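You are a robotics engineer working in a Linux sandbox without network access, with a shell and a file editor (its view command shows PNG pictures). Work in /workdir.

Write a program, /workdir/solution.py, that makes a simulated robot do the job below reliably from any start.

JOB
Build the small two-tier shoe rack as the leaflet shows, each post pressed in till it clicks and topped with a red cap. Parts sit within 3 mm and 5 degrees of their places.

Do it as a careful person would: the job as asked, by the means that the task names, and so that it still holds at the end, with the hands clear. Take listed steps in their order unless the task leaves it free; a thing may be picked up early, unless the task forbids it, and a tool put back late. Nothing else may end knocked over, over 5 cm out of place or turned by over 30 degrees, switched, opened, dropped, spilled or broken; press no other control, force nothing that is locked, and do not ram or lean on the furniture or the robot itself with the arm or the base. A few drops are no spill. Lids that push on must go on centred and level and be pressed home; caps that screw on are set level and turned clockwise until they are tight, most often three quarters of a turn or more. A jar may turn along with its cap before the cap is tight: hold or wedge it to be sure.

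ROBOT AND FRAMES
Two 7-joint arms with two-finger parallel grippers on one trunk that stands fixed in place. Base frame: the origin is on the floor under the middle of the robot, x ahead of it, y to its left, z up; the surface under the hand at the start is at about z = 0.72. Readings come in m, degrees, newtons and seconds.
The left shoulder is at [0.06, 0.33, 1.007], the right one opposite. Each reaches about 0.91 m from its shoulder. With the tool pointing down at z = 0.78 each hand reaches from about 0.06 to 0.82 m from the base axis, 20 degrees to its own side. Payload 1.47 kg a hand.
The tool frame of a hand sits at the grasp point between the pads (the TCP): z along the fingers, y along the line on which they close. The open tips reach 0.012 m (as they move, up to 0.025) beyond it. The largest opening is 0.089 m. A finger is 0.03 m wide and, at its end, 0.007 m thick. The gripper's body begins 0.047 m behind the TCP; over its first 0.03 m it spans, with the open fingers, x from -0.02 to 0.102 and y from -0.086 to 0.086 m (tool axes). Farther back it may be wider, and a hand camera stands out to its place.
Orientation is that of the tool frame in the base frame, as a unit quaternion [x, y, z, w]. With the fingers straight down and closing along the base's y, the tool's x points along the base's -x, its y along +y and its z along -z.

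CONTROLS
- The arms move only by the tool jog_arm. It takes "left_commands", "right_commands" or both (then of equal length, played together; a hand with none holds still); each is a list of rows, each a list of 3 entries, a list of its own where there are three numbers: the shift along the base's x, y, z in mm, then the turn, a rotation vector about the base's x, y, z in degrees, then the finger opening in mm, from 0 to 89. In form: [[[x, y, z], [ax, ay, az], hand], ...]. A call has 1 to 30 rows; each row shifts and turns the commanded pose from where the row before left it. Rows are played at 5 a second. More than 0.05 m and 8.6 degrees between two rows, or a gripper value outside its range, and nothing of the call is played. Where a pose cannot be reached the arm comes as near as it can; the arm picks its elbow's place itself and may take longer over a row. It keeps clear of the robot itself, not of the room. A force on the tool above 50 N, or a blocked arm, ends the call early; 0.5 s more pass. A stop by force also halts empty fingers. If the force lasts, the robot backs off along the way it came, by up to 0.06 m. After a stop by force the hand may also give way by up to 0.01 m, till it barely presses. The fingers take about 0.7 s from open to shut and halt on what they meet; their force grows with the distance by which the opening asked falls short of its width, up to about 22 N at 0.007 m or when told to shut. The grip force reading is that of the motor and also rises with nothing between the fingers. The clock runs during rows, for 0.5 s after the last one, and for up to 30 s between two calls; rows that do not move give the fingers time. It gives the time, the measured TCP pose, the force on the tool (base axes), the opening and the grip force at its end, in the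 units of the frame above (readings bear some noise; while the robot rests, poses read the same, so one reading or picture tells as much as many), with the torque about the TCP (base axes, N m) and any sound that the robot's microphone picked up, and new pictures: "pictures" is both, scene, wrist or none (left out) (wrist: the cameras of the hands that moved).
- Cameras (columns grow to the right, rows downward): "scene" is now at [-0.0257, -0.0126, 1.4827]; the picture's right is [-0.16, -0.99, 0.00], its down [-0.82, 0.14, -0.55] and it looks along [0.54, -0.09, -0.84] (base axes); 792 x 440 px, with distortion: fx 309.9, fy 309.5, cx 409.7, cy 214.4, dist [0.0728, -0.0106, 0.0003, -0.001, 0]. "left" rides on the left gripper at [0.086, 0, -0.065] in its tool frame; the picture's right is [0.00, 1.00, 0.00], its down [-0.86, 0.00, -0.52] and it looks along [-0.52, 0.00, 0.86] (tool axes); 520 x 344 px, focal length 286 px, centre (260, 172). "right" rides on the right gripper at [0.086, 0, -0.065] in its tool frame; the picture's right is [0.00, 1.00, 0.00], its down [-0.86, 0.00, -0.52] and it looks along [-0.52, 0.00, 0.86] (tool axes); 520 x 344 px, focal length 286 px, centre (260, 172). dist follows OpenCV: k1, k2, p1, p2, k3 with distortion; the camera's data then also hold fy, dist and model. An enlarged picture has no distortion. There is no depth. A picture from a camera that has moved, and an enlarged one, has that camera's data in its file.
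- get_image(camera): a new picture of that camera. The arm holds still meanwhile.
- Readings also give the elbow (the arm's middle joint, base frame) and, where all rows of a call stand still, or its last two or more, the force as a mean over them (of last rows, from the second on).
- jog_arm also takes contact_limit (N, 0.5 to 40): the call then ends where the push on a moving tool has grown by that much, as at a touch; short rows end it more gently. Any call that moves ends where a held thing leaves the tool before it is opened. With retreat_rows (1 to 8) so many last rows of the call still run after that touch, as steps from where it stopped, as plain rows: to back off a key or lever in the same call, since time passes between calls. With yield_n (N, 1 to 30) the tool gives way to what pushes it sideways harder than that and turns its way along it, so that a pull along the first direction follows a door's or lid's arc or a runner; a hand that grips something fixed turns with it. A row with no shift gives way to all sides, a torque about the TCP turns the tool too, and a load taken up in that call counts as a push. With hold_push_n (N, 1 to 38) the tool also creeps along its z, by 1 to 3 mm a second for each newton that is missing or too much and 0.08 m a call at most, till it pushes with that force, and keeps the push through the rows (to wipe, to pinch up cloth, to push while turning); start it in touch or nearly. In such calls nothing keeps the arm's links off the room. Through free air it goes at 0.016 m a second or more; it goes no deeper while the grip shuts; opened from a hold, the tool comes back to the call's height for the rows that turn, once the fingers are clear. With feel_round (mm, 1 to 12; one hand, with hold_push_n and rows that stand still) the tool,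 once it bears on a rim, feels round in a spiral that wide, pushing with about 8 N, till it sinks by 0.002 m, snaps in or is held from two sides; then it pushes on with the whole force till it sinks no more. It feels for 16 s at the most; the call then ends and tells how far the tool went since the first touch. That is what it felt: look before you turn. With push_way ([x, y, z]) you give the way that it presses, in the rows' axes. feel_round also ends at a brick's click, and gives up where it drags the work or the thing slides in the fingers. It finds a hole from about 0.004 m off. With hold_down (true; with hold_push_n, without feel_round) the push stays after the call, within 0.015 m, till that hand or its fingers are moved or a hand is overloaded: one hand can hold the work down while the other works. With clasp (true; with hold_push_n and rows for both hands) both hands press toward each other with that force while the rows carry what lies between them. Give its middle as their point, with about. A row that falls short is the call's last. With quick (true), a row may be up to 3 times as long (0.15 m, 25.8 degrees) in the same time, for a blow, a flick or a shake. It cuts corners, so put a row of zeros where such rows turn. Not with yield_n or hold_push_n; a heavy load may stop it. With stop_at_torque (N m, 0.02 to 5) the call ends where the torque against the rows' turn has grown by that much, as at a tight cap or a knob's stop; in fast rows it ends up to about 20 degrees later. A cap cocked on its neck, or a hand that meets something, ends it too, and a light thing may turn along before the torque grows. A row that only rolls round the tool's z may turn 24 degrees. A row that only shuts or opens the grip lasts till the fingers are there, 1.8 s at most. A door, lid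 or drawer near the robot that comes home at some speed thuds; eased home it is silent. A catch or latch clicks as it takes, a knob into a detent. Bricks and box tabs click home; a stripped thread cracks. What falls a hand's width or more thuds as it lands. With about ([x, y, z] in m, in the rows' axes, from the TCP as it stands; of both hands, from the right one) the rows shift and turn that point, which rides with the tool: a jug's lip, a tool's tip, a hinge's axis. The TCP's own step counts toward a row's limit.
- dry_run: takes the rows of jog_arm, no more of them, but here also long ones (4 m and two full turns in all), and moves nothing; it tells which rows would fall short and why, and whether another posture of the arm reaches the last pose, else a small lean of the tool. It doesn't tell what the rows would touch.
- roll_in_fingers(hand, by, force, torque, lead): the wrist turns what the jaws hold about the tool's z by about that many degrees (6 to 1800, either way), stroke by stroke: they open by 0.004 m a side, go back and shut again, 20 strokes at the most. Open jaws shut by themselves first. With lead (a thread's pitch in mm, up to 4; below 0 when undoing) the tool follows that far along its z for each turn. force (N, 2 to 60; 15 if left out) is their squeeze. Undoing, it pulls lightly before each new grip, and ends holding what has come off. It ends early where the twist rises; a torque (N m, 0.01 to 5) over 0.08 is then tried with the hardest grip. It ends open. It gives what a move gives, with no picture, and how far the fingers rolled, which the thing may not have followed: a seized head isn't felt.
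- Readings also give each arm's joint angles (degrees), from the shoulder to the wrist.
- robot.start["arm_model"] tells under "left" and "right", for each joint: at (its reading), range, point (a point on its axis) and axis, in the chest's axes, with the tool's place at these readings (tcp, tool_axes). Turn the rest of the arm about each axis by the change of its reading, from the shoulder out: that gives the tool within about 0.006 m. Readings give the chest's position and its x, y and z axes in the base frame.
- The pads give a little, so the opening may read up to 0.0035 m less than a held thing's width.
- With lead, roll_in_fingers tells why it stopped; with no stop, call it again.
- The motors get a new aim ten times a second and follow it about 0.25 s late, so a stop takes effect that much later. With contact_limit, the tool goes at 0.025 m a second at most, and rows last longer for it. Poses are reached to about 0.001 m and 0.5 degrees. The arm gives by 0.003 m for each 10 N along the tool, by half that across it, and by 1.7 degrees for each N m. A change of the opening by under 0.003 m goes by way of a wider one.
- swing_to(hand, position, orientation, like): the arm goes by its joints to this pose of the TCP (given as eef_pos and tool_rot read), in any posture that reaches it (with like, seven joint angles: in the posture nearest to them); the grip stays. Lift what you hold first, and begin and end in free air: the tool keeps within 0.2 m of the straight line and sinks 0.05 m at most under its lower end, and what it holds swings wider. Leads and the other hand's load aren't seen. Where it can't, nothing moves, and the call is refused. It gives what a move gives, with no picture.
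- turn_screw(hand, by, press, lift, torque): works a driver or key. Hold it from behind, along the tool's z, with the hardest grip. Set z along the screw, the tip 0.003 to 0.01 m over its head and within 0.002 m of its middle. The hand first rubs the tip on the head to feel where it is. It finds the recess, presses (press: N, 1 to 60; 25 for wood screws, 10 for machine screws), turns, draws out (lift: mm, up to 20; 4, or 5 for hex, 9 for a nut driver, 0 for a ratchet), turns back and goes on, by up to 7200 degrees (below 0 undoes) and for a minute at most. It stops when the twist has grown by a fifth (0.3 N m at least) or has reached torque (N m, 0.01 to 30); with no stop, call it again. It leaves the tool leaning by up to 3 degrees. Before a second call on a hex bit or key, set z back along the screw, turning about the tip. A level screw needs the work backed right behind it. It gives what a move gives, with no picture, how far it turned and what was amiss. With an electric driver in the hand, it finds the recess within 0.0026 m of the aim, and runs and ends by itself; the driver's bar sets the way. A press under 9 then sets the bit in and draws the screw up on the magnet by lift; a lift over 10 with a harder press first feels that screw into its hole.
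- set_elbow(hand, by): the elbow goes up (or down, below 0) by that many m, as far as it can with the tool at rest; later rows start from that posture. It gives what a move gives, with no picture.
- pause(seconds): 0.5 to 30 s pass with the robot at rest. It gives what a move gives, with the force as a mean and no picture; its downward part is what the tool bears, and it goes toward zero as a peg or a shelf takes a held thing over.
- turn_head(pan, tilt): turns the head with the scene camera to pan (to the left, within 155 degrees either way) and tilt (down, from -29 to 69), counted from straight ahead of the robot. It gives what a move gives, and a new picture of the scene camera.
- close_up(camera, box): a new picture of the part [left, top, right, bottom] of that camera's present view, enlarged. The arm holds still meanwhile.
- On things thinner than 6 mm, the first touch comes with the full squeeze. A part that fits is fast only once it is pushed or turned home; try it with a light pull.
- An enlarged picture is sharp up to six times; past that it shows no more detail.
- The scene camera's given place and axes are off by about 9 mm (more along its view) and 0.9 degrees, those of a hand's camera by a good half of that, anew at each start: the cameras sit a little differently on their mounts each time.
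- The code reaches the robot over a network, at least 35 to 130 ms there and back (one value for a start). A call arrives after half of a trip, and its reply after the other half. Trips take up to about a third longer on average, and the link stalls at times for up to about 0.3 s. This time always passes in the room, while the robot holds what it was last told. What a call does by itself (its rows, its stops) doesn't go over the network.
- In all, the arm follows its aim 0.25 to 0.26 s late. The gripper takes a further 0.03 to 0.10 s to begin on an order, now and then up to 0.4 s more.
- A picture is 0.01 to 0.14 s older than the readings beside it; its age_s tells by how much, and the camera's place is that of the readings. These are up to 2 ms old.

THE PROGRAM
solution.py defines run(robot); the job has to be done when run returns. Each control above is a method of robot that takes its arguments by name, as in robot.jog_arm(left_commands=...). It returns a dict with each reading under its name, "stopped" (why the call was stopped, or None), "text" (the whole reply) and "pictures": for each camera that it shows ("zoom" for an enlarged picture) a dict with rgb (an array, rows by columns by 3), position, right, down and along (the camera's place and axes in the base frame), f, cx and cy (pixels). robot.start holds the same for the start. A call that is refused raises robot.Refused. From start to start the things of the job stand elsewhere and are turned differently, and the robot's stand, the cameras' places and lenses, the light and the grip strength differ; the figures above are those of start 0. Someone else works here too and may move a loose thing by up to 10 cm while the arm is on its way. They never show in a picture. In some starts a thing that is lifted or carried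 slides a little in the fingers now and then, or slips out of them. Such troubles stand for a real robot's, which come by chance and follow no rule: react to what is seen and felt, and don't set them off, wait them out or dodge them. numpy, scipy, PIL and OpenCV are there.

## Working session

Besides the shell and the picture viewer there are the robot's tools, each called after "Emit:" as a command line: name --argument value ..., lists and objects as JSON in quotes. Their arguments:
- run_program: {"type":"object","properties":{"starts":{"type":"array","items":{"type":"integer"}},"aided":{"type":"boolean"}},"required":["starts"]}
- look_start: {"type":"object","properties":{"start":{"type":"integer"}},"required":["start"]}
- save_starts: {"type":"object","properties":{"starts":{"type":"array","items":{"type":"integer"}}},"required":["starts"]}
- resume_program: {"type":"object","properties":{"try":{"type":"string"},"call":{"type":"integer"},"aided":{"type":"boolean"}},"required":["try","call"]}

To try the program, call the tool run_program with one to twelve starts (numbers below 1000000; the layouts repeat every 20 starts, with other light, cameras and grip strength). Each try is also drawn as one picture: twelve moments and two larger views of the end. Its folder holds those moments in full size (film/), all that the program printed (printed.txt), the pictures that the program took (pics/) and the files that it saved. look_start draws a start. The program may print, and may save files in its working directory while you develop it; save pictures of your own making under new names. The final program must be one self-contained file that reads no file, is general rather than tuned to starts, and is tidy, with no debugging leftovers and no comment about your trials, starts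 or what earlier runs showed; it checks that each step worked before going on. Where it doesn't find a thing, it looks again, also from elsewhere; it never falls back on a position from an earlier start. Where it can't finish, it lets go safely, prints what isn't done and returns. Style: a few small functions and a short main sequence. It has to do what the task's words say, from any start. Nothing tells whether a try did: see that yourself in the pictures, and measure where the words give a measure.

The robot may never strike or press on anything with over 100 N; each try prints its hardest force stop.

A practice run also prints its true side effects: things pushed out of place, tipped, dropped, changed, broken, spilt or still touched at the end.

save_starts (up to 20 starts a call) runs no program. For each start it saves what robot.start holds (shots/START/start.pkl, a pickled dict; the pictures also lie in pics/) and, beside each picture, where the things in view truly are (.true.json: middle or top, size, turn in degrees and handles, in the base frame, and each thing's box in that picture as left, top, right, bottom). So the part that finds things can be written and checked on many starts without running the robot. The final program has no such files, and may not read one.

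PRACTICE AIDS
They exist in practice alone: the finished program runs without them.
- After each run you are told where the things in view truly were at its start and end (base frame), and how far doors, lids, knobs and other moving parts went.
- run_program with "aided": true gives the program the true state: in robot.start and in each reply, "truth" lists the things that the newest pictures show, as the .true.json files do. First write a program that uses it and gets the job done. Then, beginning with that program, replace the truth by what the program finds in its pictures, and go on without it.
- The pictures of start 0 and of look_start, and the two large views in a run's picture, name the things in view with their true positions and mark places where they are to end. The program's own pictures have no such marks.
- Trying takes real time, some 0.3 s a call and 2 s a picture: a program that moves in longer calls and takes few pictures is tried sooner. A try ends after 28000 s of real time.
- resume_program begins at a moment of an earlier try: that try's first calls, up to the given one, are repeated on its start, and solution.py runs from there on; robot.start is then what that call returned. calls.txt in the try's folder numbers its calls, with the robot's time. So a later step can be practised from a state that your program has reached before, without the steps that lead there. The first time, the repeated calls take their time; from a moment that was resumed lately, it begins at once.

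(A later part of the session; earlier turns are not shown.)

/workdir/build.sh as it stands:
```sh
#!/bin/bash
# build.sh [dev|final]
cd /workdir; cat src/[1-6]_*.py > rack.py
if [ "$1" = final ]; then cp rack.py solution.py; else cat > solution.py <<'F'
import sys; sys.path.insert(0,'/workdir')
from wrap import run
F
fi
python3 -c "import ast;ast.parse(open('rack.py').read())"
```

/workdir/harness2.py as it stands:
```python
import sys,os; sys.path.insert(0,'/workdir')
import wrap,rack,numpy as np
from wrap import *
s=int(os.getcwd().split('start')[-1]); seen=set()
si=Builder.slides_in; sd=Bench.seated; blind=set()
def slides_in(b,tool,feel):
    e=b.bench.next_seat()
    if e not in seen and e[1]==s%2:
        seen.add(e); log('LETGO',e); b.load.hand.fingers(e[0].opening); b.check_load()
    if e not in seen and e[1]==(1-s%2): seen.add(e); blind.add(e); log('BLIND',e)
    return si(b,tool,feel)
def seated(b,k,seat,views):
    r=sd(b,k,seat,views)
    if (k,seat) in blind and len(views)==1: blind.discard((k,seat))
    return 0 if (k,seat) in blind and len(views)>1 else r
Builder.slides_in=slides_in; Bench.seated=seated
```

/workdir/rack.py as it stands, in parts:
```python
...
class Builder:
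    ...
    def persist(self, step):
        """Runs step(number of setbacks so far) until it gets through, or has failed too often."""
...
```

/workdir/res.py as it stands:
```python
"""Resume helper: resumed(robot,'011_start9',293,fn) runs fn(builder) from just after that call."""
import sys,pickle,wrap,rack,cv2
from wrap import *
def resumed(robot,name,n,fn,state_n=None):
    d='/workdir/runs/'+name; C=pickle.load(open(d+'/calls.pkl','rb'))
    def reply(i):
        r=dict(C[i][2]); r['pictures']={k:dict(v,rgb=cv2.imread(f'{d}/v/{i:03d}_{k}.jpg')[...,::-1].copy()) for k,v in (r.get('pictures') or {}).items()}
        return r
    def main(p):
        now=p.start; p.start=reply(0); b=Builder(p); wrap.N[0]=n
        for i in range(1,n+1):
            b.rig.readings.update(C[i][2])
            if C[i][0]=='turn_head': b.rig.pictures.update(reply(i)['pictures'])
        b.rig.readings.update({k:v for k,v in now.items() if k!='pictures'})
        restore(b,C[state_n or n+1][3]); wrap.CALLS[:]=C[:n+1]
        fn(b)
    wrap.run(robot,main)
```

```bash
cd /workdir; cat > solution.py <<'F'
import sys; sys.path.insert(0,'/workdir')
from res import *
def run(robot):
    def fn(b):
        b.persist(partial(b.fill,RAIL,1))
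    resumed(robot,'025_start87',232,fn)
F
```

```text
(no output)
```

Emit:
resume_program --try "025_start87" --call 232

```text
start 87: the program ran to its end; ended at 470 s after 64 calls; force stops 0; side effects: none; picture: runs/029_start87/film.png
truly, at the start (base frame, m): notched rail middle [0.41, -0.14, 0.742], turned -90.0 degrees; notched rail middle [0.469, -0.227, 0.742], turned 89.0 degrees; steel rod middle [0.39, 0.286, 0.747], turned 0.0 degrees; steel rod middle [0.39, 0.336, 0.747], turned 0.0 degrees; steel rod middle [0.39, 0.386, 0.747], turned 0.0 degrees; steel rod middle [0.39, 0.436, 0.747], turned 0.0 degrees; red end cap middle [0.232, -0.147, 0.742], turned 178.0 degrees; red end cap middle [0.241, 0.211, 0.742], turned -179.0 degrees; red end cap middle [0.29, -0.228, 0.742], turned 38.0 degrees; red end cap middle [0.266, 0.032, 0.742], turned -69.0 degrees; round post middle [0.29, -0.275, 0.813], turned -90.0 degrees; round post middle [0.36, -0.275, 0.813], turned -90.0 degrees; round post middle [0.43, -0.275, 0.813], turned -90.0 degrees; round post middle [0.5, -0.275, 0.813], turned -90.0 degrees; lower tier middle [0.42, 0.07, 0.752], turned -90.0 degrees; shoe rack work board middle [0.39, 0.07, 0.734], turned -90.0 degrees
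truly, at the end (base frame, m): notched rail middle [0.418, -0.069, 0.894], turned 89.0 degrees; notched rail middle [0.421, 0.212, 0.894], turned -91.0 degrees; steel rod middle [0.39, 0.286, 0.747], turned 0.0 degrees; steel rod middle [0.39, 0.336, 0.747], turned 0.0 degrees; steel rod middle [0.39, 0.386, 0.747], turned 0.0 degrees; steel rod middle [0.39, 0.436, 0.747], turned 0.0 degrees; red end cap middle [0.232, -0.147, 0.742], turned 178.0 degrees; red end cap middle [0.241, 0.211, 0.742], turned -179.0 degrees; red end cap middle [0.29, -0.228, 0.742], turned 38.0 degrees; red end cap middle [0.266, 0.032, 0.742], turned -69.0 degrees; round post middle [0.316, 0.213, 0.838], turned -1.0 degrees; round post middle [0.526, 0.211, 0.838], turned -30.0 degrees; round post middle [0.313, -0.067, 0.838], turned -105.0 degrees; round post middle [0.523, -0.069, 0.838], turned -76.0 degrees; lower tier middle [0.42, 0.072, 0.752], turned -91.0 degrees; shoe rack work board middle [0.39, 0.07, 0.734], turned -90.0 degrees
Trying again: the fingers did not get down beside a rail.
```

```bash
cd /workdir; ./lg.sh 029_start87 200 400 80; cp harness2.py solution.py
```

```text
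== runs/029_start87
236 359 PICK rail 1 right 4.15 [366,-107,741] az179.4 el-0 yaw179 tilt-0 look 0.84 
242 373 touch 772.0 4
244 376 DRAG rail [366,-107,741] az179.4 el-0 [21.2,-21.2,0.0]
253 399 touch 780.6 3
255 403 FELT rail True 780.1
255 403 SETBACK the fingers did not get down beside a rail
259 411 survey scene +rail[386,-128]-180 missing [0,0,0,0]
264 421 PICK rail 1 left 2.76 [386,-127,741] az-179.6 el-0 yaw180 tilt-0 look 0.99 
277 444 picked last 0.93 0.026
281 450 held 0.98 0.98 slid [-0.1,-0.0,0.3] 0.1 yaw359 tilt0
287 458 touch 941.9 5
288 460 pressed on 17.0 {}
289 461 pressed on 15.5 {}
296 469 set True [0.2,-0.2,-0.5] F[-2.4,3.6,8.8] conf 0.94 rack [-0.2,1.6]
296 469 END real 86 cpu 12
```

Emit:
run_program --starts '[93,89]'

```text
start 93: the program ran to its end; ended at 978 s after 610 calls; force stops 0; side effects: none; picture: runs/030_start93/film.png
truly, at the start (base frame, m): notched rail middle [0.61, -0.19, 0.742], turned -90.0 degrees; notched rail middle [0.543, -0.395, 0.742], turned -76.0 degrees; steel rod middle [0.59, 0.236, 0.747], turned 0.0 degrees; steel rod middle [0.59, 0.286, 0.747], turned 0.0 degrees; steel rod middle [0.59, 0.336, 0.747], turned 0.0 degrees; steel rod middle [0.59, 0.386, 0.747], turned 0.0 degrees; red end cap middle [0.473, 0.062, 0.742], turned -132.0 degrees; red end cap middle [0.429, -0.179, 0.742], turned -115.0 degrees; red end cap middle [0.436, 0.015, 0.742], turned -27.0 degrees; red end cap middle [0.445, -0.086, 0.742], turned 46.0 degrees; round post middle [0.49, -0.325, 0.813], turned -90.0 degrees; round post middle [0.56, -0.325, 0.813], turned -90.0 degrees; round post middle [0.63, -0.325, 0.813], turned -90.0 degrees; round post middle [0.7, -0.325, 0.813], turned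 -90.0 degrees; lower tier middle [0.62, 0.02, 0.752], turned -90.0 degrees; shoe rack work board middle [0.59, 0.02, 0.734], turned -90.0 degrees
truly, at the end (base frame, m): notched rail middle [0.62, -0.12, 0.894], turned 90.0 degrees; notched rail middle [0.62, 0.16, 0.894], turned -90.0 degrees; steel rod middle [0.555, 0.02, 0.898], turned -90.0 degrees; steel rod middle [0.686, 0.02, 0.898], turned -90.0 degrees; steel rod middle [0.642, 0.019, 0.898], turned -90.0 degrees; steel rod middle [0.598, 0.02, 0.898], turned -90.0 degrees; red end cap middle [0.515, 0.16, 0.917], turned -40.0 degrees; red end cap middle [0.725, -0.12, 0.917], turned -115.0 degrees; red end cap middle [0.725, 0.16, 0.917], turned 3.0 degrees; red end cap middle [0.515, -0.12, 0.917], turned 30.0 degrees; round post middle [0.725, 0.16, 0.838], turned -46.0 degrees; round post middle [0.515, 0.16, 0.838], turned -44.0 degrees; round post middle [0.515, -0.12, 0.838], turned -15.0 degrees; round post middle [0.725, -0.12, 0.838], turned -75.0 degrees
Trying again: a post does not sit in its place.
Trying again: a post is not in the fingers.
Trying again: a rail does not sit in its place.
Trying again: a rail is not in the fingers.
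Trying again: a rod does not sit in its place.
Trying again: a rod is not in the fingers.
Trying again: a cap does not sit in its place.
Trying again: a cap is not in the fingers.
The shoe rack is built.

start 89: the program ran to its end; ended at 1058 s after 645 calls; force stops 0; side effects: none; picture: runs/030_start89/film.png
truly, at the start (base frame, m): notched rail middle [0.736, -0.228, 0.742], turned 92.0 degrees; notched rail middle [0.733, -0.28, 0.742], turned 87.0 degrees; steel rod middle [0.59, 0.236, 0.747], turned 0.0 degrees; steel rod middle [0.59, 0.286, 0.747], turned 0.0 degrees; steel rod middle [0.59, 0.336, 0.747], turned 0.0 degrees; steel rod middle [0.59, 0.386, 0.747], turned 0.0 degrees; red end cap middle [0.445, -0.153, 0.742], turned -52.0 degrees; red end cap middle [0.459, -0.066, 0.742], turned 162.0 degrees; red end cap middle [0.453, 0.099, 0.742], turned 89.0 degrees; red end cap middle [0.436, 0.197, 0.742], turned 155.0 degrees; round post middle [0.49, -0.325, 0.813], turned -90.0 degrees; round post middle [0.56, -0.325, 0.813], turned -90.0 degrees; round post middle [0.63, -0.325, 0.813], turned -90.0 degrees; round post middle [0.7, -0.325, 0.813], turned -90.0 degrees; lower tier middle [0.62, 0.02, 0.752], turned -90.0 degrees; shoe rack work board middle [0.59, 0.02, 0.734], turned -90.0 degrees
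truly, at the end (base frame, m): notched rail middle [0.621, -0.12, 0.894], turned 90.0 degrees; notched rail middle [0.621, 0.16, 0.894], turned -90.0 degrees; steel rod middle [0.555, 0.02, 0.898], turned -90.0 degrees; steel rod middle [0.687, 0.02, 0.897], turned -90.0 degrees; steel rod middle [0.643, 0.02, 0.898], turned -90.0 degrees; steel rod middle [0.599, 0.02, 0.897], turned -90.0 degrees; red end cap middle [0.726, -0.12, 0.917], turned -83.0 degrees; red end cap middle [0.517, -0.12, 0.917], turned -5.0 degrees; red end cap middle [0.516, 0.16, 0.917], turned -90.0 degrees; red end cap middle [0.726, 0.16, 0.917], turned 140.0 degrees; round post middle [0.726, 0.16, 0.838], turned -45.0 degrees; round post middle [0.516, 0.16, 0.838], turned -128.0 degrees; round post middle [0.516, -0.12, 0.838], turned -30.0 degrees; round post middle [0.726, -0.12, 0.838], turned -75.0 degrees
Trying again: a post does not sit in its place.
Trying again: a post is not in the fingers.
Trying again: a rail does not sit in its place.
Trying again: a rail is not in the fingers.
Trying again: a rod does not sit in its place.
Trying again: a rod is not in the fingers.
Trying again: a cap does not sit in its place.
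Trying again: a cap is not in the fingers.
Trying again: a cap has moved.
The shoe rack is built.
```

```bash
cd /workdir; cp -r src src_030; ./build.sh dev
```

```text
(no output)
```

Emit:
run_program --starts '[106,107,108,109,110,111,112,113,114,115,116,117]'

```text
start 106: the program ran to its end; ended at 774 s after 511 calls; force stops 0; side effects: none; picture: runs/031_start106/film.png
truly, at the start (base frame, m): notched rail middle [0.46, -0.24, 0.742], turned -90.0 degrees; notched rail middle [0.537, -0.47, 0.742], turned -96.0 degrees; steel rod middle [0.44, 0.186, 0.747], turned 0.0 degrees; steel rod middle [0.44, 0.236, 0.747], turned 0.0 degrees; steel rod middle [0.44, 0.286, 0.747], turned 0.0 degrees; steel rod middle [0.44, 0.336, 0.747], turned 0.0 degrees; red end cap middle [0.283, 0.061, 0.742], turned 178.0 degrees; red end cap middle [0.304, -0.283, 0.742], turned 41.0 degrees; red end cap middle [0.317, 0.144, 0.742], turned 143.0 degrees; red end cap middle [0.287, -0.185, 0.742], turned 57.0 degrees; round post middle [0.34, -0.375, 0.813], turned -90.0 degrees; round post middle [0.41, -0.375, 0.813], turned -90.0 degrees; round post middle [0.48, -0.375, 0.813], turned -90.0 degrees; round post middle [0.55, -0.375, 0.813], turned -90.0 degrees; lower tier middle [0.47, -0.03, 0.752], turned -90.0 degrees; shoe rack work board middle [0.44, -0.03, 0.734], turned -90.0 degrees
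truly, at the end (base frame, m): notched rail middle [0.47, 0.11, 0.894], turned -90.0 degrees; notched rail middle [0.47, -0.17, 0.894], turned 90.0 degrees; steel rod middle [0.405, -0.031, 0.898], turned -90.0 degrees; steel rod middle [0.536, -0.03, 0.897], turned -90.0 degrees; steel rod middle [0.492, -0.03, 0.897], turned -90.0 degrees; steel rod middle [0.448, -0.031, 0.897], turned -90.0 degrees; red end cap middle [0.575, 0.11, 0.917], turned -62.0 degrees; red end cap middle [0.365, 0.11, 0.917], turned 24.0 degrees; red end cap middle [0.365, -0.17, 0.917], turned -52.0 degrees; red end cap middle [0.575, -0.17, 0.917], turned 103.0 degrees; round post middle [0.365, 0.11, 0.838], turned -60.0 degrees; round post middle [0.365, -0.17, 0.838], turned -105.0 degrees; round post middle [0.575, 0.11, 0.838], turned -45.0 degrees; round post middle [0.575, -0.17, 0.838], turned -105.0 degrees
The shoe rack is built.

start 107: the program ran to its end; ended at 799 s after 514 calls; force stops 0; side effects: none; picture: runs/031_start107/film.png
truly, at the start (base frame, m): notched rail middle [0.41, -0.14, 0.742], turned -90.0 degrees; notched rail middle [0.469, -0.227, 0.742], turned 89.0 degrees; steel rod middle [0.39, 0.286, 0.747], turned 0.0 degrees; steel rod middle [0.39, 0.336, 0.747], turned 0.0 degrees; steel rod middle [0.39, 0.386, 0.747], turned 0.0 degrees; steel rod middle [0.39, 0.436, 0.747], turned 0.0 degrees; red end cap middle [0.232, -0.147, 0.742], turned 178.0 degrees; red end cap middle [0.241, 0.211, 0.742], turned -179.0 degrees; red end cap middle [0.29, -0.228, 0.742], turned 38.0 degrees; red end cap middle [0.266, 0.032, 0.742], turned -69.0 degrees; round post middle [0.29, -0.275, 0.813], turned -90.0 degrees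; round post middle [0.36, -0.275, 0.813], turned -90.0 degrees; round post middle [0.43, -0.275, 0.813], turned -90.0 degrees; round post middle [0.5, -0.275, 0.813], turned -90.0 degrees; leaflet middle [0.695, 0.132, 0.853], turned -88.0 degrees; lower tier middle [0.42, 0.07, 0.752], turned -90.0 degrees
truly, at the end (base frame, m): notched rail middle [0.417, 0.21, 0.894], turned -89.0 degrees; notched rail middle [0.42, -0.07, 0.894], turned 91.0 degrees; steel rod middle [0.352, 0.069, 0.898], turned -89.0 degrees; steel rod middle [0.484, 0.07, 0.897], turned -89.0 degrees; steel rod middle [0.441, 0.07, 0.898], turned -89.0 degrees; steel rod middle [0.397, 0.07, 0.898], turned -89.0 degrees; red end cap middle [0.312, 0.209, 0.917], turned 104.0 degrees; red end cap middle [0.315, -0.071, 0.917], turned -73.0 degrees; red end cap middle [0.525, -0.069, 0.917], turned -52.0 degrees; red end cap middle [0.522, 0.211, 0.917], turned 38.0 degrees; round post middle [0.312, 0.209, 0.838], turned 1.0 degrees; round post middle [0.522, 0.211, 0.838], turned -29.0 degrees; round post middle [0.315, -0.071, 0.838], turned -104.0 degrees; round post middle [0.525, -0.069, 0.838], turned -14.0 degrees; yellow duster middle [0.535, -0.498, 0.74], its own corners [[0.58, -0.402, 0.73], [0.55, -0.488, 0.72], [0.507, -0.59, 0.729], [0.526, -0.608, 0.747]], 19% lying open
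The shoe rack is built.

start 108: the program ran to its end; ended at 766 s after 516 calls; force stops 0; side effects: none; picture: runs/031_start108/film.png
truly, at the start (base frame, m): notched rail middle [0.41, -0.14, 0.742], turned -90.0 degrees; notched rail middle [0.41, -0.205, 0.742], turned 90.0 degrees; steel rod middle [0.39, 0.286, 0.747], turned 0.0 degrees; steel rod middle [0.39, 0.336, 0.747], turned 0.0 degrees; steel rod middle [0.39, 0.386, 0.747], turned 0.0 degrees; steel rod middle [0.39, 0.436, 0.747], turned 0.0 degrees; red end cap middle [0.227, 0.155, 0.742], turned -1.0 degrees; red end cap middle [0.252, 0.061, 0.742], turned 152.0 degrees; red end cap middle [0.251, 0.006, 0.742], turned -5.0 degrees; red end cap middle [0.298, -0.319, 0.742], turned 162.0 degrees; round post middle [0.29, -0.275, 0.813], turned -90.0 degrees; round post middle [0.36, -0.275, 0.813], turned -90.0 degrees; round post middle [0.43, -0.275, 0.813], turned -90.0 degrees; round post middle [0.5, -0.275, 0.813], turned -90.0 degrees; lower tier middle [0.42, 0.07, 0.752], turned -90.0 degrees; shoe rack work board middle [0.39, 0.07, 0.734], turned -90.0 degrees
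truly, at the end (base frame, m): notched rail middle [0.419, 0.211, 0.894], turned -90.0 degrees; notched rail middle [0.42, -0.069, 0.894], turned 90.0 degrees; steel rod middle [0.353, 0.07, 0.898], turned -90.0 degrees; steel rod middle [0.485, 0.071, 0.898], turned -90.0 degrees; steel rod middle [0.441, 0.07, 0.897], turned -90.0 degrees; steel rod middle [0.397, 0.07, 0.897], turned -90.0 degrees; red end cap middle [0.525, -0.069, 0.917], turned 44.0 degrees; red end cap middle [0.524, 0.211, 0.917], turned -148.0 degrees; red end cap middle [0.314, 0.21, 0.917], turned 84.0 degrees; red end cap middle [0.315, -0.069, 0.917], turned 72.0 degrees; round post middle [0.314, 0.21, 0.838], turned 15.0 degrees; round post middle [0.524, 0.211, 0.838], turned -75.0 degrees; round post middle [0.315, -0.069, 0.838], turned -45.0 degrees; round post middle [0.525, -0.069, 0.838], turned -30.0 degrees; yellow duster middle [0.535, -0.498, 0.74], its own corners [[0.58, -0.402, 0.73], [0.55, -0.488, 0.72], [0.507, -0.59, 0.729], [0.526, -0.608, 0.747]], 19% lying open
The shoe rack is built.

start 109: the program ran to its end; ended at 845 s after 556 calls; force stops 0; side effects: none; picture: runs/031_start109/film.png
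truly, at the start (base frame, m): notched rail middle [0.736, -0.228, 0.742], turned 92.0 degrees; notched rail middle [0.733, -0.28, 0.742], turned 87.0 degrees; steel rod middle [0.59, 0.236, 0.747], turned 0.0 degrees; steel rod middle [0.59, 0.286, 0.747], turned 0.0 degrees; steel rod middle [0.59, 0.336, 0.747], turned 0.0 degrees; steel rod middle [0.59, 0.386, 0.747], turned 0.0 degrees; red end cap middle [0.445, -0.153, 0.742], turned -52.0 degrees; red end cap middle [0.459, -0.066, 0.742], turned 162.0 degrees; red end cap middle [0.453, 0.099, 0.742], turned 89.0 degrees; red end cap middle [0.436, 0.197, 0.742], turned 155.0 degrees; round post middle [0.49, -0.325, 0.813], turned -90.0 degrees; round post middle [0.56, -0.325, 0.813], turned -90.0 degrees; round post middle [0.63, -0.325, 0.813], turned -90.0 degrees; round post middle [0.7, -0.325, 0.813], turned -90.0 degrees; lower tier middle [0.62, 0.02, 0.752], turned -90.0 degrees; shoe rack work board middle [0.59, 0.02, 0.734], turned -90.0 degrees
truly, at the end (base frame, m): notched rail middle [0.621, -0.12, 0.894], turned 90.0 degrees; notched rail middle [0.619, 0.16, 0.894], turned -90.0 degrees; steel rod middle [0.554, 0.02, 0.898], turned -90.0 degrees; steel rod middle [0.686, 0.02, 0.898], turned -90.0 degrees; steel rod middle [0.642, 0.021, 0.898], turned -90.0 degrees; steel rod middle [0.598, 0.021, 0.897], turned -90.0 degrees; red end cap middle [0.516, -0.121, 0.917], turned 174.0 degrees; red end cap middle [0.725, -0.119, 0.917], turned -108.0 degrees; red end cap middle [0.514, 0.16, 0.917], turned -105.0 degrees; red end cap middle [0.724, 0.161, 0.917], turned 141.0 degrees; round post middle [0.724, 0.161, 0.838], turned -45.0 degrees; round post middle [0.514, 0.16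, 0.838], turned 45.0 degrees; round post middle [0.516, -0.12, 0.838], turned -90.0 degrees; round post middle [0.725, -0.119, 0.838], turned -74.0 degrees
Trying again: a cap has moved.
The shoe rack is built.

start 110: the program ran to its end; ended at 883 s after 557 calls; force stops 0; side effects: none; picture: runs/031_start110/film.png
truly, at the start (base frame, m): notched rail middle [0.41, -0.19, 0.742], turned -90.0 degrees; notched rail middle [0.353, -0.254, 0.742], turned -100.0 degrees; steel rod middle [0.39, 0.236, 0.747], turned 0.0 degrees; steel rod middle [0.39, 0.286, 0.747], turned 0.0 degrees; steel rod middle [0.39, 0.336, 0.747], turned 0.0 degrees; steel rod middle [0.39, 0.386, 0.747], turned 0.0 degrees; red end cap middle [0.391, 0.452, 0.742], turned -49.0 degrees; red end cap middle [0.245, -0.066, 0.742], turned -109.0 degrees; red end cap middle [0.308, 0.2, 0.742], turned 80.0 degrees; red end cap middle [0.229, 0.132, 0.742], turned -49.0 degrees; round post middle [0.29, -0.325, 0.813], turned -90.0 degrees; round post middle [0.36, -0.325, 0.813], turned -90.0 degrees; round post middle [0.43, -0.325, 0.813], turned -90.0 degrees; round post middle [0.5, -0.325, 0.813], turned -90.0 degrees; lower tier middle [0.42, 0.02, 0.752], turned -90.0 degrees; leaflet middle [0.699, -0.05, 0.853], turned -81.0 degrees
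truly, at the end (base frame, m): notched rail middle [0.421, -0.12, 0.894], turned 90.0 degrees; notched rail middle [0.42, 0.161, 0.894], turned -90.0 degrees; steel rod middle [0.354, 0.02, 0.897], turned -90.0 degrees; steel rod middle [0.486, 0.02, 0.898], turned -90.0 degrees; steel rod middle [0.442, 0.021, 0.897], turned -90.0 degrees; steel rod middle [0.398, 0.02, 0.898], turned -90.0 degrees; red end cap middle [0.525, 0.161, 0.917], turned -64.0 degrees; red end cap middle [0.526, -0.119, 0.917], turned 146.0 degrees; red end cap middle [0.316, -0.119, 0.917], turned -25.0 degrees; red end cap middle [0.315, 0.161, 0.917], turned -34.0 degrees; round post middle [0.315, 0.16, 0.838], turned -30.0 degrees; round post middle [0.315, -0.12, 0.838], turned -75.0 degrees; round post middle [0.525, 0.161, 0.838], turned 45.0 degrees; round post middle [0.525, -0.119, 0.838], turned -105.0 degrees; yellow duster middle [0.535, -0.548, 0.74], its own corners [[0.58, -0.452, 0.73], [0.55, -0.538, 0.72], [0.507, -0.64, 0.729], [0.526, -0.658, 0.747]], 19% lying open
Trying again: a rail has moved.
Trying again: the fingers did not get down beside a rail.
The shoe rack is built.

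start 111: the program ran to its end; ended at 756 s after 517 calls; force stops 0; side effects: none; picture: runs/031_start111/film.png
truly, at the start (base frame, m): notched rail middle [0.41, -0.19, 0.742], turned -90.0 degrees; notched rail middle [0.474, -0.241, 0.742], turned -91.0 degrees; steel rod middle [0.39, 0.236, 0.747], turned 0.0 degrees; steel rod middle [0.39, 0.286, 0.747], turned 0.0 degrees; steel rod middle [0.39, 0.336, 0.747], turned 0.0 degrees; steel rod middle [0.39, 0.386, 0.747], turned 0.0 degrees; red end cap middle [0.258, 0.067, 0.742], turned 104.0 degrees; red end cap middle [0.248, 0.179, 0.742], turned 24.0 degrees; red end cap middle [0.228, 0.12, 0.742], turned -168.0 degrees; red end cap middle [0.237, -0.198, 0.742], turned 144.0 degrees; round post middle [0.29, -0.325, 0.813], turned -90.0 degrees; round post middle [0.36, -0.325, 0.813], turned -90.0 degrees; round post middle [0.43, -0.325, 0.813], turned -90.0 degrees; round post middle [0.5, -0.325, 0.813], turned -90.0 degrees; lower tier middle [0.42, 0.02, 0.752], turned -90.0 degrees; shoe rack work board middle [0.39, 0.02, 0.734], turned -90.0 degrees
truly, at the end (base frame, m): notched rail middle [0.422, -0.12, 0.894], turned 91.0 degrees; notched rail middle [0.419, 0.16, 0.894], turned -89.0 degrees; steel rod middle [0.354, 0.018, 0.897], turned -89.0 degrees; steel rod middle [0.486, 0.021, 0.898], turned -89.0 degrees; steel rod middle [0.443, 0.02, 0.898], turned -89.0 degrees; steel rod middle [0.399, 0.019, 0.898], turned -89.0 degrees; red end cap middle [0.524, 0.161, 0.917], turned 165.0 degrees; red end cap middle [0.317, -0.121, 0.917], turned -101.0 degrees; red end cap middle [0.314, 0.159, 0.917], turned -47.0 degrees; red end cap middle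 [0.527, -0.119, 0.917], turned 164.0 degrees; round post middle [0.314, 0.159, 0.838], turned -44.0 degrees; round post middle [0.317, -0.121, 0.838], turned -45.0 degrees; round post middle [0.524, 0.161, 0.838], turned -44.0 degrees; round post middle [0.527, -0.119, 0.838], turned -89.0 degrees; yellow duster middle [0.535, -0.548, 0.74], its own corners [[0.58, -0.452, 0.73], [0.55, -0.538, 0.72], [0.507, -0.64, 0.729], [0.526, -0.658, 0.747]], 19% lying open
The shoe rack is built.

start 112: the program ran to its end; ended at 1346 s after 915 calls; force stops 0; side effects: tier knob3 on the floor; picture: runs/031_start112/film.png
truly, at the start (base frame, m): notched rail middle [0.41, -0.19, 0.742], turned -90.0 degrees; notched rail middle [0.41, -0.255, 0.742], turned 90.0 degrees; steel rod middle [0.39, 0.236, 0.747], turned 0.0 degrees; steel rod middle [0.39, 0.286, 0.747], turned 0.0 degrees; steel rod middle [0.39, 0.336, 0.747], turned 0.0 degrees; steel rod middle [0.39, 0.386, 0.747], turned 0.0 degrees; red end cap middle [0.242, -0.125, 0.742], turned 27.0 degrees; red end cap middle [0.237, 0.025, 0.742], turned -14.0 degrees; red end cap middle [0.227, -0.209, 0.742], turned 111.0 degrees; red end cap middle [0.224, -0.022, 0.742], turned -10.0 degrees; round post middle [0.29, -0.325, 0.813], turned -90.0 degrees; round post middle [0.36, -0.325, 0.813], turned -90.0 degrees; round post middle [0.43, -0.325, 0.813], turned -90.0 degrees; round post middle [0.5, -0.325, 0.813], turned -90.0 degrees; lower tier middle [0.42, 0.02, 0.752], turned -90.0 degrees; shoe rack work board middle [0.39, 0.02, 0.734], turned -90.0 degrees
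truly, at the end (base frame, m): notched rail middle [0.428, 0.147, 0.894], turned -91.0 degrees; notched rail middle [0.424, -0.133, 0.894], turned 89.0 degrees; steel rod middle [0.36, 0.007, 0.897], turned -91.0 degrees; steel rod middle [0.492, 0.005, 0.897], turned -91.0 degrees; steel rod middle [0.448, 0.006, 0.897], turned -91.0 degrees; steel rod middle [0.404, 0.006, 0.897], turned -91.0 degrees; red end cap middle [0.529, -0.134, 0.917], turned 86.0 degrees; red end cap middle [0.533, 0.146, 0.917], turned 62.0 degrees; red end cap middle [0.323, 0.148, 0.917], turned 64.0 degrees; round post middle [0.323, 0.149, 0.838], turned -45.0 degrees; round post middle [0.319, -0.131, 0.838], turned -30.0 degrees; round post middle [0.533, 0.146, 0.838], turned -121.0 degrees; round post middle [0.529, -0.134, 0.838], turned -30.0 degrees; yellow duster middle [0.535, -0.548, 0.74], its own corners [[0.58, -0.452, 0.73], [0.55, -0.538, 0.72], [0.507, -0.64, 0.729], [0.526, -0.658, 0.747]], 19% lying open
Trying again: a rail has moved.
Trying again: the rack is not to be seen.
Trying again: no cap was found.
Trying again: no cap was found.
Trying again: no cap was found.
Trying again: no cap was found.
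Trying again: no cap was found.
Trying again: no cap was found.
Trying again: no cap was found.
Trying again: no cap was found.
Trying again: no cap was found.
Trying again: no cap was found.
Trying again: no cap was found.
Trying again: no cap was found.
Stopped: no cap was found.
Not fitted: 1 cap(s)

start 113: the program ran to its end; ended at 1299 s after 874 calls; force stops 0; side effects: tier knob2 on the floor; picture: runs/031_start113/film.png
truly, at the start (base frame, m): notched rail middle [0.61, -0.19, 0.742], turned -90.0 degrees; notched rail middle [0.543, -0.395, 0.742], turned -76.0 degrees; steel rod middle [0.59, 0.236, 0.747], turned 0.0 degrees; steel rod middle [0.59, 0.286, 0.747], turned 0.0 degrees; steel rod middle [0.59, 0.336, 0.747], turned 0.0 degrees; steel rod middle [0.59, 0.386, 0.747], turned 0.0 degrees; red end cap middle [0.473, 0.062, 0.742], turned -132.0 degrees; red end cap middle [0.429, -0.179, 0.742], turned -115.0 degrees; red end cap middle [0.436, 0.015, 0.742], turned -27.0 degrees; red end cap middle [0.445, -0.086, 0.742], turned 46.0 degrees; round post middle [0.49, -0.325, 0.813], turned -90.0 degrees; round post middle [0.56, -0.325, 0.813], turned -90.0 degrees; round post middle [0.63, -0.325, 0.813], turned -90.0 degrees; round post middle [0.7, -0.325, 0.813], turned -90.0 degrees; lower tier middle [0.62, 0.02, 0.752], turned -90.0 degrees; shoe rack work board middle [0.59, 0.02, 0.734], turned -90.0 degrees
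truly, at the end (base frame, m): notched rail middle [0.618, -0.121, 0.894], turned 90.0 degrees; notched rail middle [0.618, 0.16, 0.894], turned -90.0 degrees; steel rod middle [0.552, 0.018, 0.898], turned -90.0 degrees; steel rod middle [0.684, 0.02, 0.898], turned -90.0 degrees; steel rod middle [0.64, 0.02, 0.897], turned -90.0 degrees; steel rod middle [0.596, 0.019, 0.897], turned -90.0 degrees; red end cap middle [0.513, 0.159, 0.917], turned 47.0 degrees; red end cap middle [-0.256, -0.92, 0.012], turned -137.0 degrees; red end cap middle [0.723, 0.16, 0.917], turned -26.0 degrees; red end cap middle [0.724, -0.12, 0.917], turned 33.0 degrees; round post middle [0.723, 0.16, 0.838], turned -47.0 degrees; round post middle [0.513, 0.159, 0.838], turned -34.0 degrees; round post middle [0.513, -0.121, 0.838], turned -118.0 degrees; round post middle [0.723, -0.12, 0.838], turned -75.0 degrees
Trying again: a cap is not in the fingers.
Trying again: no cap was found.
Trying again: no cap was found.
Trying again: no cap was found.
Trying again: no cap was found.
Trying again: no cap was found.
Trying again: no cap was found.
Trying again: no cap was found.
Trying again: no cap was found.
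Trying again: no cap was found.
Trying again: no cap was found.
Trying again: no cap was found.
Trying again: no cap was found.
Stopped: no cap was found.
Not fitted: 1 cap(s)

start 114: the program ran to its end; ended at 800 s after 518 calls; force stops 0; side effects: none; picture: runs/031_start114/film.png
truly, at the start (base frame, m): notched rail middle [0.51, -0.19, 0.742], turned -90.0 degrees; notched rail middle [0.629, -0.248, 0.742], turned 95.0 degrees; steel rod middle [0.49, 0.236, 0.747], turned 0.0 degrees; steel rod middle [0.49, 0.286, 0.747], turned 0.0 degrees; steel rod middle [0.49, 0.336, 0.747], turned 0.0 degrees; steel rod middle [0.49, 0.386, 0.747], turned 0.0 degrees; red end cap middle [0.61, 0.198, 0.742], turned 179.0 degrees; red end cap middle [0.328, 0.058, 0.742], turned 144.0 degrees; red end cap middle [0.329, -0.256, 0.742], turned -90.0 degrees; red end cap middle [0.355, 0.177, 0.742], turned 61.0 degrees; round post middle [0.39, -0.325, 0.813], turned -90.0 degrees; round post middle [0.46, -0.325, 0.813], turned -90.0 degrees; round post middle [0.53, -0.325, 0.813], turned -90.0 degrees; round post middle [0.6, -0.325, 0.813], turned -90.0 degrees; lower tier middle [0.52, 0.02, 0.752], turned -90.0 degrees; shoe rack work board middle [0.49, 0.02, 0.734], turned -90.0 degrees
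truly, at the end (base frame, m): notched rail middle [0.519, 0.159, 0.894], turned -89.0 degrees; notched rail middle [0.521, -0.121, 0.894], turned 90.0 degrees; steel rod middle [0.454, 0.018, 0.897], turned -90.0 degrees; steel rod middle [0.586, 0.019, 0.898], turned -89.0 degrees; steel rod middle [0.542, 0.019, 0.898], turned -90.0 degrees; steel rod middle [0.499, 0.018, 0.897], turned -90.0 degrees; red end cap middle [0.416, -0.122, 0.917], turned 90.0 degrees; red end cap middle [0.624, 0.16, 0.917], turned -170.0 degrees; red end cap middle [0.413, 0.159, 0.917], turned -104.0 degrees; red end cap middle [0.626, -0.12, 0.917], turned -103.0 degrees; round post middle [0.624, 0.16, 0.838], turned -44.0 degrees; round post middle [0.414, 0.159, 0.838], turned -74.0 degrees; round post middle [0.416, -0.121, 0.838], turned -104.0 degrees; round post middle [0.626, -0.12, 0.838], turned -104.0 degrees
The shoe rack is built.

start 115: the program ran to its end; ended at 911 s after 559 calls; force stops 0; side effects: none; picture: runs/031_start115/film.png
truly, at the start (base frame, m): notched rail middle [0.46, -0.09, 0.742], turned -90.0 degrees; notched rail middle [0.46, -0.155, 0.742], turned 90.0 degrees; steel rod middle [0.44, 0.336, 0.747], turned 0.0 degrees; steel rod middle [0.44, 0.386, 0.747], turned 0.0 degrees; steel rod middle [0.44, 0.436, 0.747], turned 0.0 degrees; steel rod middle [0.44, 0.486, 0.747], turned 0.0 degrees; red end cap middle [0.288, 0.295, 0.742], turned -60.0 degrees; red end cap middle [0.282, 0.2, 0.742], turned 0.0 degrees; red end cap middle [0.346, 0.303, 0.742], turned -95.0 degrees; red end cap middle [0.28, -0.155, 0.742], turned -102.0 degrees; round post middle [0.34, -0.225, 0.813], turned -90.0 degrees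; round post middle [0.41, -0.225, 0.813], turned -90.0 degrees; round post middle [0.48, -0.225, 0.813], turned -90.0 degrees; round post middle [0.55, -0.225, 0.813], turned -90.0 degrees; lower tier middle [0.47, 0.12, 0.752], turned -90.0 degrees; shoe rack work board middle [0.44, 0.12, 0.734], turned -90.0 degrees
truly, at the end (base frame, m): notched rail middle [0.47, -0.022, 0.894], turned 90.0 degrees; notched rail middle [0.471, 0.259, 0.894], turned -90.0 degrees; steel rod middle [0.404, 0.12, 0.898], turned -90.0 degrees; steel rod middle [0.537, 0.118, 0.898], turned -90.0 degrees; steel rod middle [0.492, 0.119, 0.898], turned -90.0 degrees; steel rod middle [0.449, 0.118, 0.898], turned -90.0 degrees; red end cap middle [0.575, -0.022, 0.917], turned 179.0 degrees; red end cap middle [0.576, 0.258, 0.917], turned 45.0 degrees; red end cap middle [0.365, -0.021, 0.917], turned 170.0 degrees; red end cap middle [0.366, 0.259, 0.917], turned -42.0 degrees; round post middle [0.366, 0.259, 0.838], turned -48.0 degrees; round post middle [0.576, 0.258, 0.838], turned -91.0 degrees; round post middle [0.365, -0.021, 0.838], turned -31.0 degrees
Trying again: a rail has moved.
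Trying again: the fingers did not get down beside a rail.
The shoe rack is built.

start 116: the program ran to its end; ended at 759 s after 520 calls; force stops 0; side effects: none; picture: runs/031_start116/film.png
truly, at the start (base frame, m): notched rail middle [0.51, -0.14, 0.742], turned -90.0 degrees; notched rail middle [0.51, -0.205, 0.742], turned 90.0 degrees; steel rod middle [0.49, 0.286, 0.747], turned 0.0 degrees; steel rod middle [0.49, 0.336, 0.747], turned 0.0 degrees; steel rod middle [0.49, 0.386, 0.747], turned 0.0 degrees; steel rod middle [0.49, 0.436, 0.747], turned 0.0 degrees; red end cap middle [0.353, 0.149, 0.742], turned -176.0 degrees; red end cap middle [0.356, 0.008, 0.742], turned 105.0 degrees; red end cap middle [0.335, 0.053, 0.742], turned 54.0 degrees; red end cap middle [0.36, -0.176, 0.742], turned 131.0 degrees; round post middle [0.39, -0.275, 0.813], turned -90.0 degrees; round post middle [0.46, -0.275, 0.813], turned -90.0 degrees; round post middle [0.53, -0.275, 0.813], turned -90.0 degrees; round post middle [0.6, -0.275, 0.813], turned -90.0 degrees; lower tier middle [0.52, 0.07, 0.752], turned -90.0 degrees; shoe rack work board middle [0.49, 0.07, 0.734], turned -90.0 degrees
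truly, at the end (base frame, m): notched rail middle [0.521, 0.21, 0.894], turned -90.0 degrees; notched rail middle [0.521, -0.069, 0.894], turned 90.0 degrees; steel rod middle [0.454, 0.07, 0.897], turned -90.0 degrees; steel rod middle [0.587, 0.071, 0.898], turned -90.0 degrees; steel rod middle [0.543, 0.071, 0.898], turned -90.0 degrees; steel rod middle [0.498, 0.071, 0.898], turned -90.0 degrees; red end cap middle [0.416, 0.211, 0.917], turned -83.0 degrees; red end cap middle [0.415, -0.069, 0.917], turned 15.0 degrees; red end cap middle [0.626, 0.211, 0.917], turned 100.0 degrees; red end cap middle [0.625, -0.07, 0.917], turned 102.0 degrees; round post middle [0.626, 0.21, 0.838], turned -45.0 degrees; round post middle [0.416, 0.211, 0.838], turned -75.0 degrees; round post middle [0.415, -0.069, 0.838], turned 0.0 degrees; round post middle [0.625, -0.07, 0.838], turned -90.0 degrees
Trying again: a cap has moved.
The shoe rack is built.

start 117: the program ran to its end; ended at 740 s after 511 calls; force stops 0; side effects: none; picture: runs/031_start117/film.png
truly, at the start (base frame, m): notched rail middle [0.51, -0.19, 0.742], turned -90.0 degrees; notched rail middle [0.633, -0.259, 0.742], turned 83.0 degrees; steel rod middle [0.49, 0.236, 0.747], turned 0.0 degrees; steel rod middle [0.49, 0.286, 0.747], turned 0.0 degrees; steel rod middle [0.49, 0.336, 0.747], turned 0.0 degrees; steel rod middle [0.49, 0.386, 0.747], turned 0.0 degrees; red end cap middle [0.363, -0.134, 0.742], turned 41.0 degrees; red end cap middle [0.356, -0.039, 0.742], turned 145.0 degrees; red end cap middle [0.369, 0.098, 0.742], turned 15.0 degrees; red end cap middle [0.336, -0.223, 0.742], turned -79.0 degrees; round post middle [0.39, -0.325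, 0.813], turned -90.0 degrees; round post middle [0.46, -0.325, 0.813], turned -90.0 degrees; round post middle [0.53, -0.325, 0.813], turned -90.0 degrees; round post middle [0.6, -0.325, 0.813], turned -90.0 degrees; lower tier middle [0.52, 0.02, 0.752], turned -90.0 degrees; shoe rack work board middle [0.49, 0.02, 0.734], turned -90.0 degrees
truly, at the end (base frame, m): notched rail middle [0.52, 0.16, 0.894], turned -90.0 degrees; notched rail middle [0.522, -0.12, 0.894], turned 90.0 degrees; steel rod middle [0.455, 0.02, 0.898], turned -90.0 degrees; steel rod middle [0.587, 0.02, 0.898], turned -90.0 degrees; steel rod middle [0.543, 0.019, 0.898], turned -90.0 degrees; steel rod middle [0.499, 0.019, 0.898], turned -90.0 degrees; red end cap middle [0.417, -0.12, 0.917], turned -124.0 degrees; red end cap middle [0.625, 0.161, 0.917], turned -125.0 degrees; red end cap middle [0.627, -0.119, 0.917], turned -180.0 degrees; red end cap middle [0.415, 0.159, 0.917], turned -94.0 degrees; round post middle [0.625, 0.161, 0.838], turned -44.0 degrees; round post middle [0.415, 0.159, 0.838], turned -75.0 degrees; round post middle [0.417, -0.121, 0.838], turned -90.0 degrees; round post middle [0.627, -0.119, 0.838], turned -104.0 degrees
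The shoe rack is built.
```

```bash
cd /workdir; ./lg.sh 031_start112 0 0 40; ./lg.sh 031_start113 0 0 22;  ./lg.sh 031_start110 0 0 30;  ./lg.sh 031_start115 0 0 30
```

```text
== runs/031_start112
198 311 touch 941.3 5
199 313 pressed on 18.3 {}
200 315 pressed on 13.2 {}
219 339 SETBACK a rail has moved
222 342 survey scene +rail[434,-197]1 -rail[410,-255]0 missing [0,0,0,0]
291 440 set True [0.5,-0.3,-0.0] F[-0.6,1.6,5.1] conf 0.57 rack [-0.4,2.0]
315 476 touch 907.1 4
378 564 touch 909.9 4
388 577 review ro0.64 ro0.68 ro0.64
483 722 touch 945.1 8
487 729 pressed on 3.4 {'slide': array([-0.00092,-0.00112, 0. ])}
490 735 pressed False [1.5,-0.9,4.4] F[-4.5,-3.9,18.4]
491 736 short right [-2.2,0.4,-13.4] 0.2 J[45,19,-26,94,12,80,15]
494 738 SETBACK the rack is not to be seen
494 738 held 0.41 slid [0.0,0.0,-0.0] -0.0 yaw181 tilt-12
500 759 touch 760.1 3
503 765 ! jog_arm heard: thud
514 784 FELT cap False 936.9
514 784 review ro0.68 ro0.68 ro0.68
516 788 survey scene -cap[225,-208] missing [0,0,0,1]
572 868 follow 0.55 
572 868 set True [-0.1,-0.6,1.2] F[-2.1,-2.0,9.9] conf 0.77 rack [5.7,-12.5]
575 875 review ro0.64 ro0.64 ro0.61 ro0.69
599 909 SETBACK no cap was found
602 914 review ro0.64 ro0.61 ro0.68 ro0.69
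626 946 SETBACK no cap was found
628 948 review ro0.64 ro0.61 ro0.69
652 980 SETBACK no cap was found
654 983 review ro0.64 ro0.57 ro0.68 ro0.69
677 1015 SETBACK no cap was found
680 1023 review ro0.61 ro0.61 ro0.69
703 1053 SETBACK no cap was found
706 1059 review ro0.64 ro0.64 ro0.64 ro0.69
729 1088 SETBACK no cap was found
732 1094 review ro0.64 ro0.61 ro0.68 ro0.69
755 1122 SETBACK no cap was found
758 1126 review ro0.64 ro0.64 ro0.68 ro0.69
781 1158 SETBACK no cap was found
784 1164 review ro0.61 ro0.61 ro0.64 ro0.69
808 1199 SETBACK no cap was found
== runs/031_start113
229 354 held 0.95 0.93 slid [-0.4,0.1,4.3] -0.3 yaw0 tilt0
281 428 set True [1.3,0.3,-0.9] F[-2.5,0.4,4.8] conf 0.62 rack [-1.0,-0.5]
313 474 set True [-0.3,0.6,0.4] F[-1.2,1.0,4.1] conf 0.65 rack [-1.2,-0.5]
383 572 set conf 0.62 rack [-1.9,-1.0]
383 572 review ro0.54 ro0.54 ro0.57 ro0.42
444 660 touch 940.6 8
445 662 pressed on 10.4 {}
468 697 ! jog_arm heard: thud,thud,thud | stopped in row 8 (right hand): the held thing left the tool; the commanded pose is now the measured one
469 699 SETBACK a cap is not in the fingers
471 702 review ro0.57 ro0.54 ro0.54 ro0.58
526 788 short right [-1.2,0.4,-8.0] 0.4 J[6,38,20,68,-18,65,27]
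531 795 review ro0.54 ro0.57 ro0.57 ro0.58
555 828 SETBACK no cap was found
558 834 review ro0.54 ro0.57 ro0.54 ro0.58
581 865 SETBACK no cap was found
584 871 review ro0.54 ro0.57 ro0.57 ro0.58
608 903 SETBACK no cap was found
611 912 review ro0.57 ro0.54 ro0.54 ro0.64
635 945 SETBACK no cap was found
638 950 review ro0.54 ro0.54 ro0.57 ro0.58
661 981 SETBACK no cap was found
664 986 review ro0.57 ro0.57 ro0.54 ro0.61
== runs/031_start110
186 300 SETBACK a rail has moved
188 303 review po0.46
189 303 survey scene +rail[368,-158]180 -rail[410,-179]-178 missing [0,0,0,0]
236 382 touch 771.9 4
238 386 DRAG rail [368,-158,742] az180.0 el-0 [-21.2,-21.2,-0.0]
245 407 touch 781.3 3
247 411 FELT rail True 781.6
247 411 SETBACK the fingers did not get down beside a rail
250 416 survey scene +rail[349,-177]178 missing [0,0,0,0]
419 671 review ro0.68 ro0.67 ro0.64
443 704 touch 943.4 8
444 706 pressed on 10.8 {}
476 756 touch 943.6 8
478 760 pressed on 11.3 {'slide': array([-0.00176, 0.00124, 0. ])}
557 883 review ro0.68 ro0.68
557 883 END real 1054 cpu 74
== runs/031_start115
186 301 SETBACK a rail has moved
189 306 survey scene +rail[393,-62]-180 -rail[460,-91]180 missing [0,0,0,0]
236 394 touch 771.9 4
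238 397 DRAG rail [394,-61,741] az-179.8 el0 [-21.2,-21.2,-0.0]
245 419 touch 781.6 3
247 423 FELT rail True 781.6
247 423 SETBACK the fingers did not get down beside a rail
250 427 survey scene +rail[373,-82]-179 missing [0,0,0,0]
280 497 touch 947.6 5
282 501 pressed on 12.2 {'slide': array([0.00028,0.00172,0. ])}
283 503 pressed on 19.2 {}
320 554 touch 907.9 4
423 701 review ro0.61 ro0.68 ro0.64 ro0.61
450 741 touch 941.8 8
451 743 pressed on 10.8 {}
482 790 touch 941.9 8
484 794 pressed on 10.9 {'slide': array([-0.0012, 0.0016, 0. ])}
513 839 touch 942.1 8
514 841 pressed on 10.1 {}
558 906 review ro0.68 ro0.61 ro0.61 ro0.43
559 911 END real 1113 cpu 96
```

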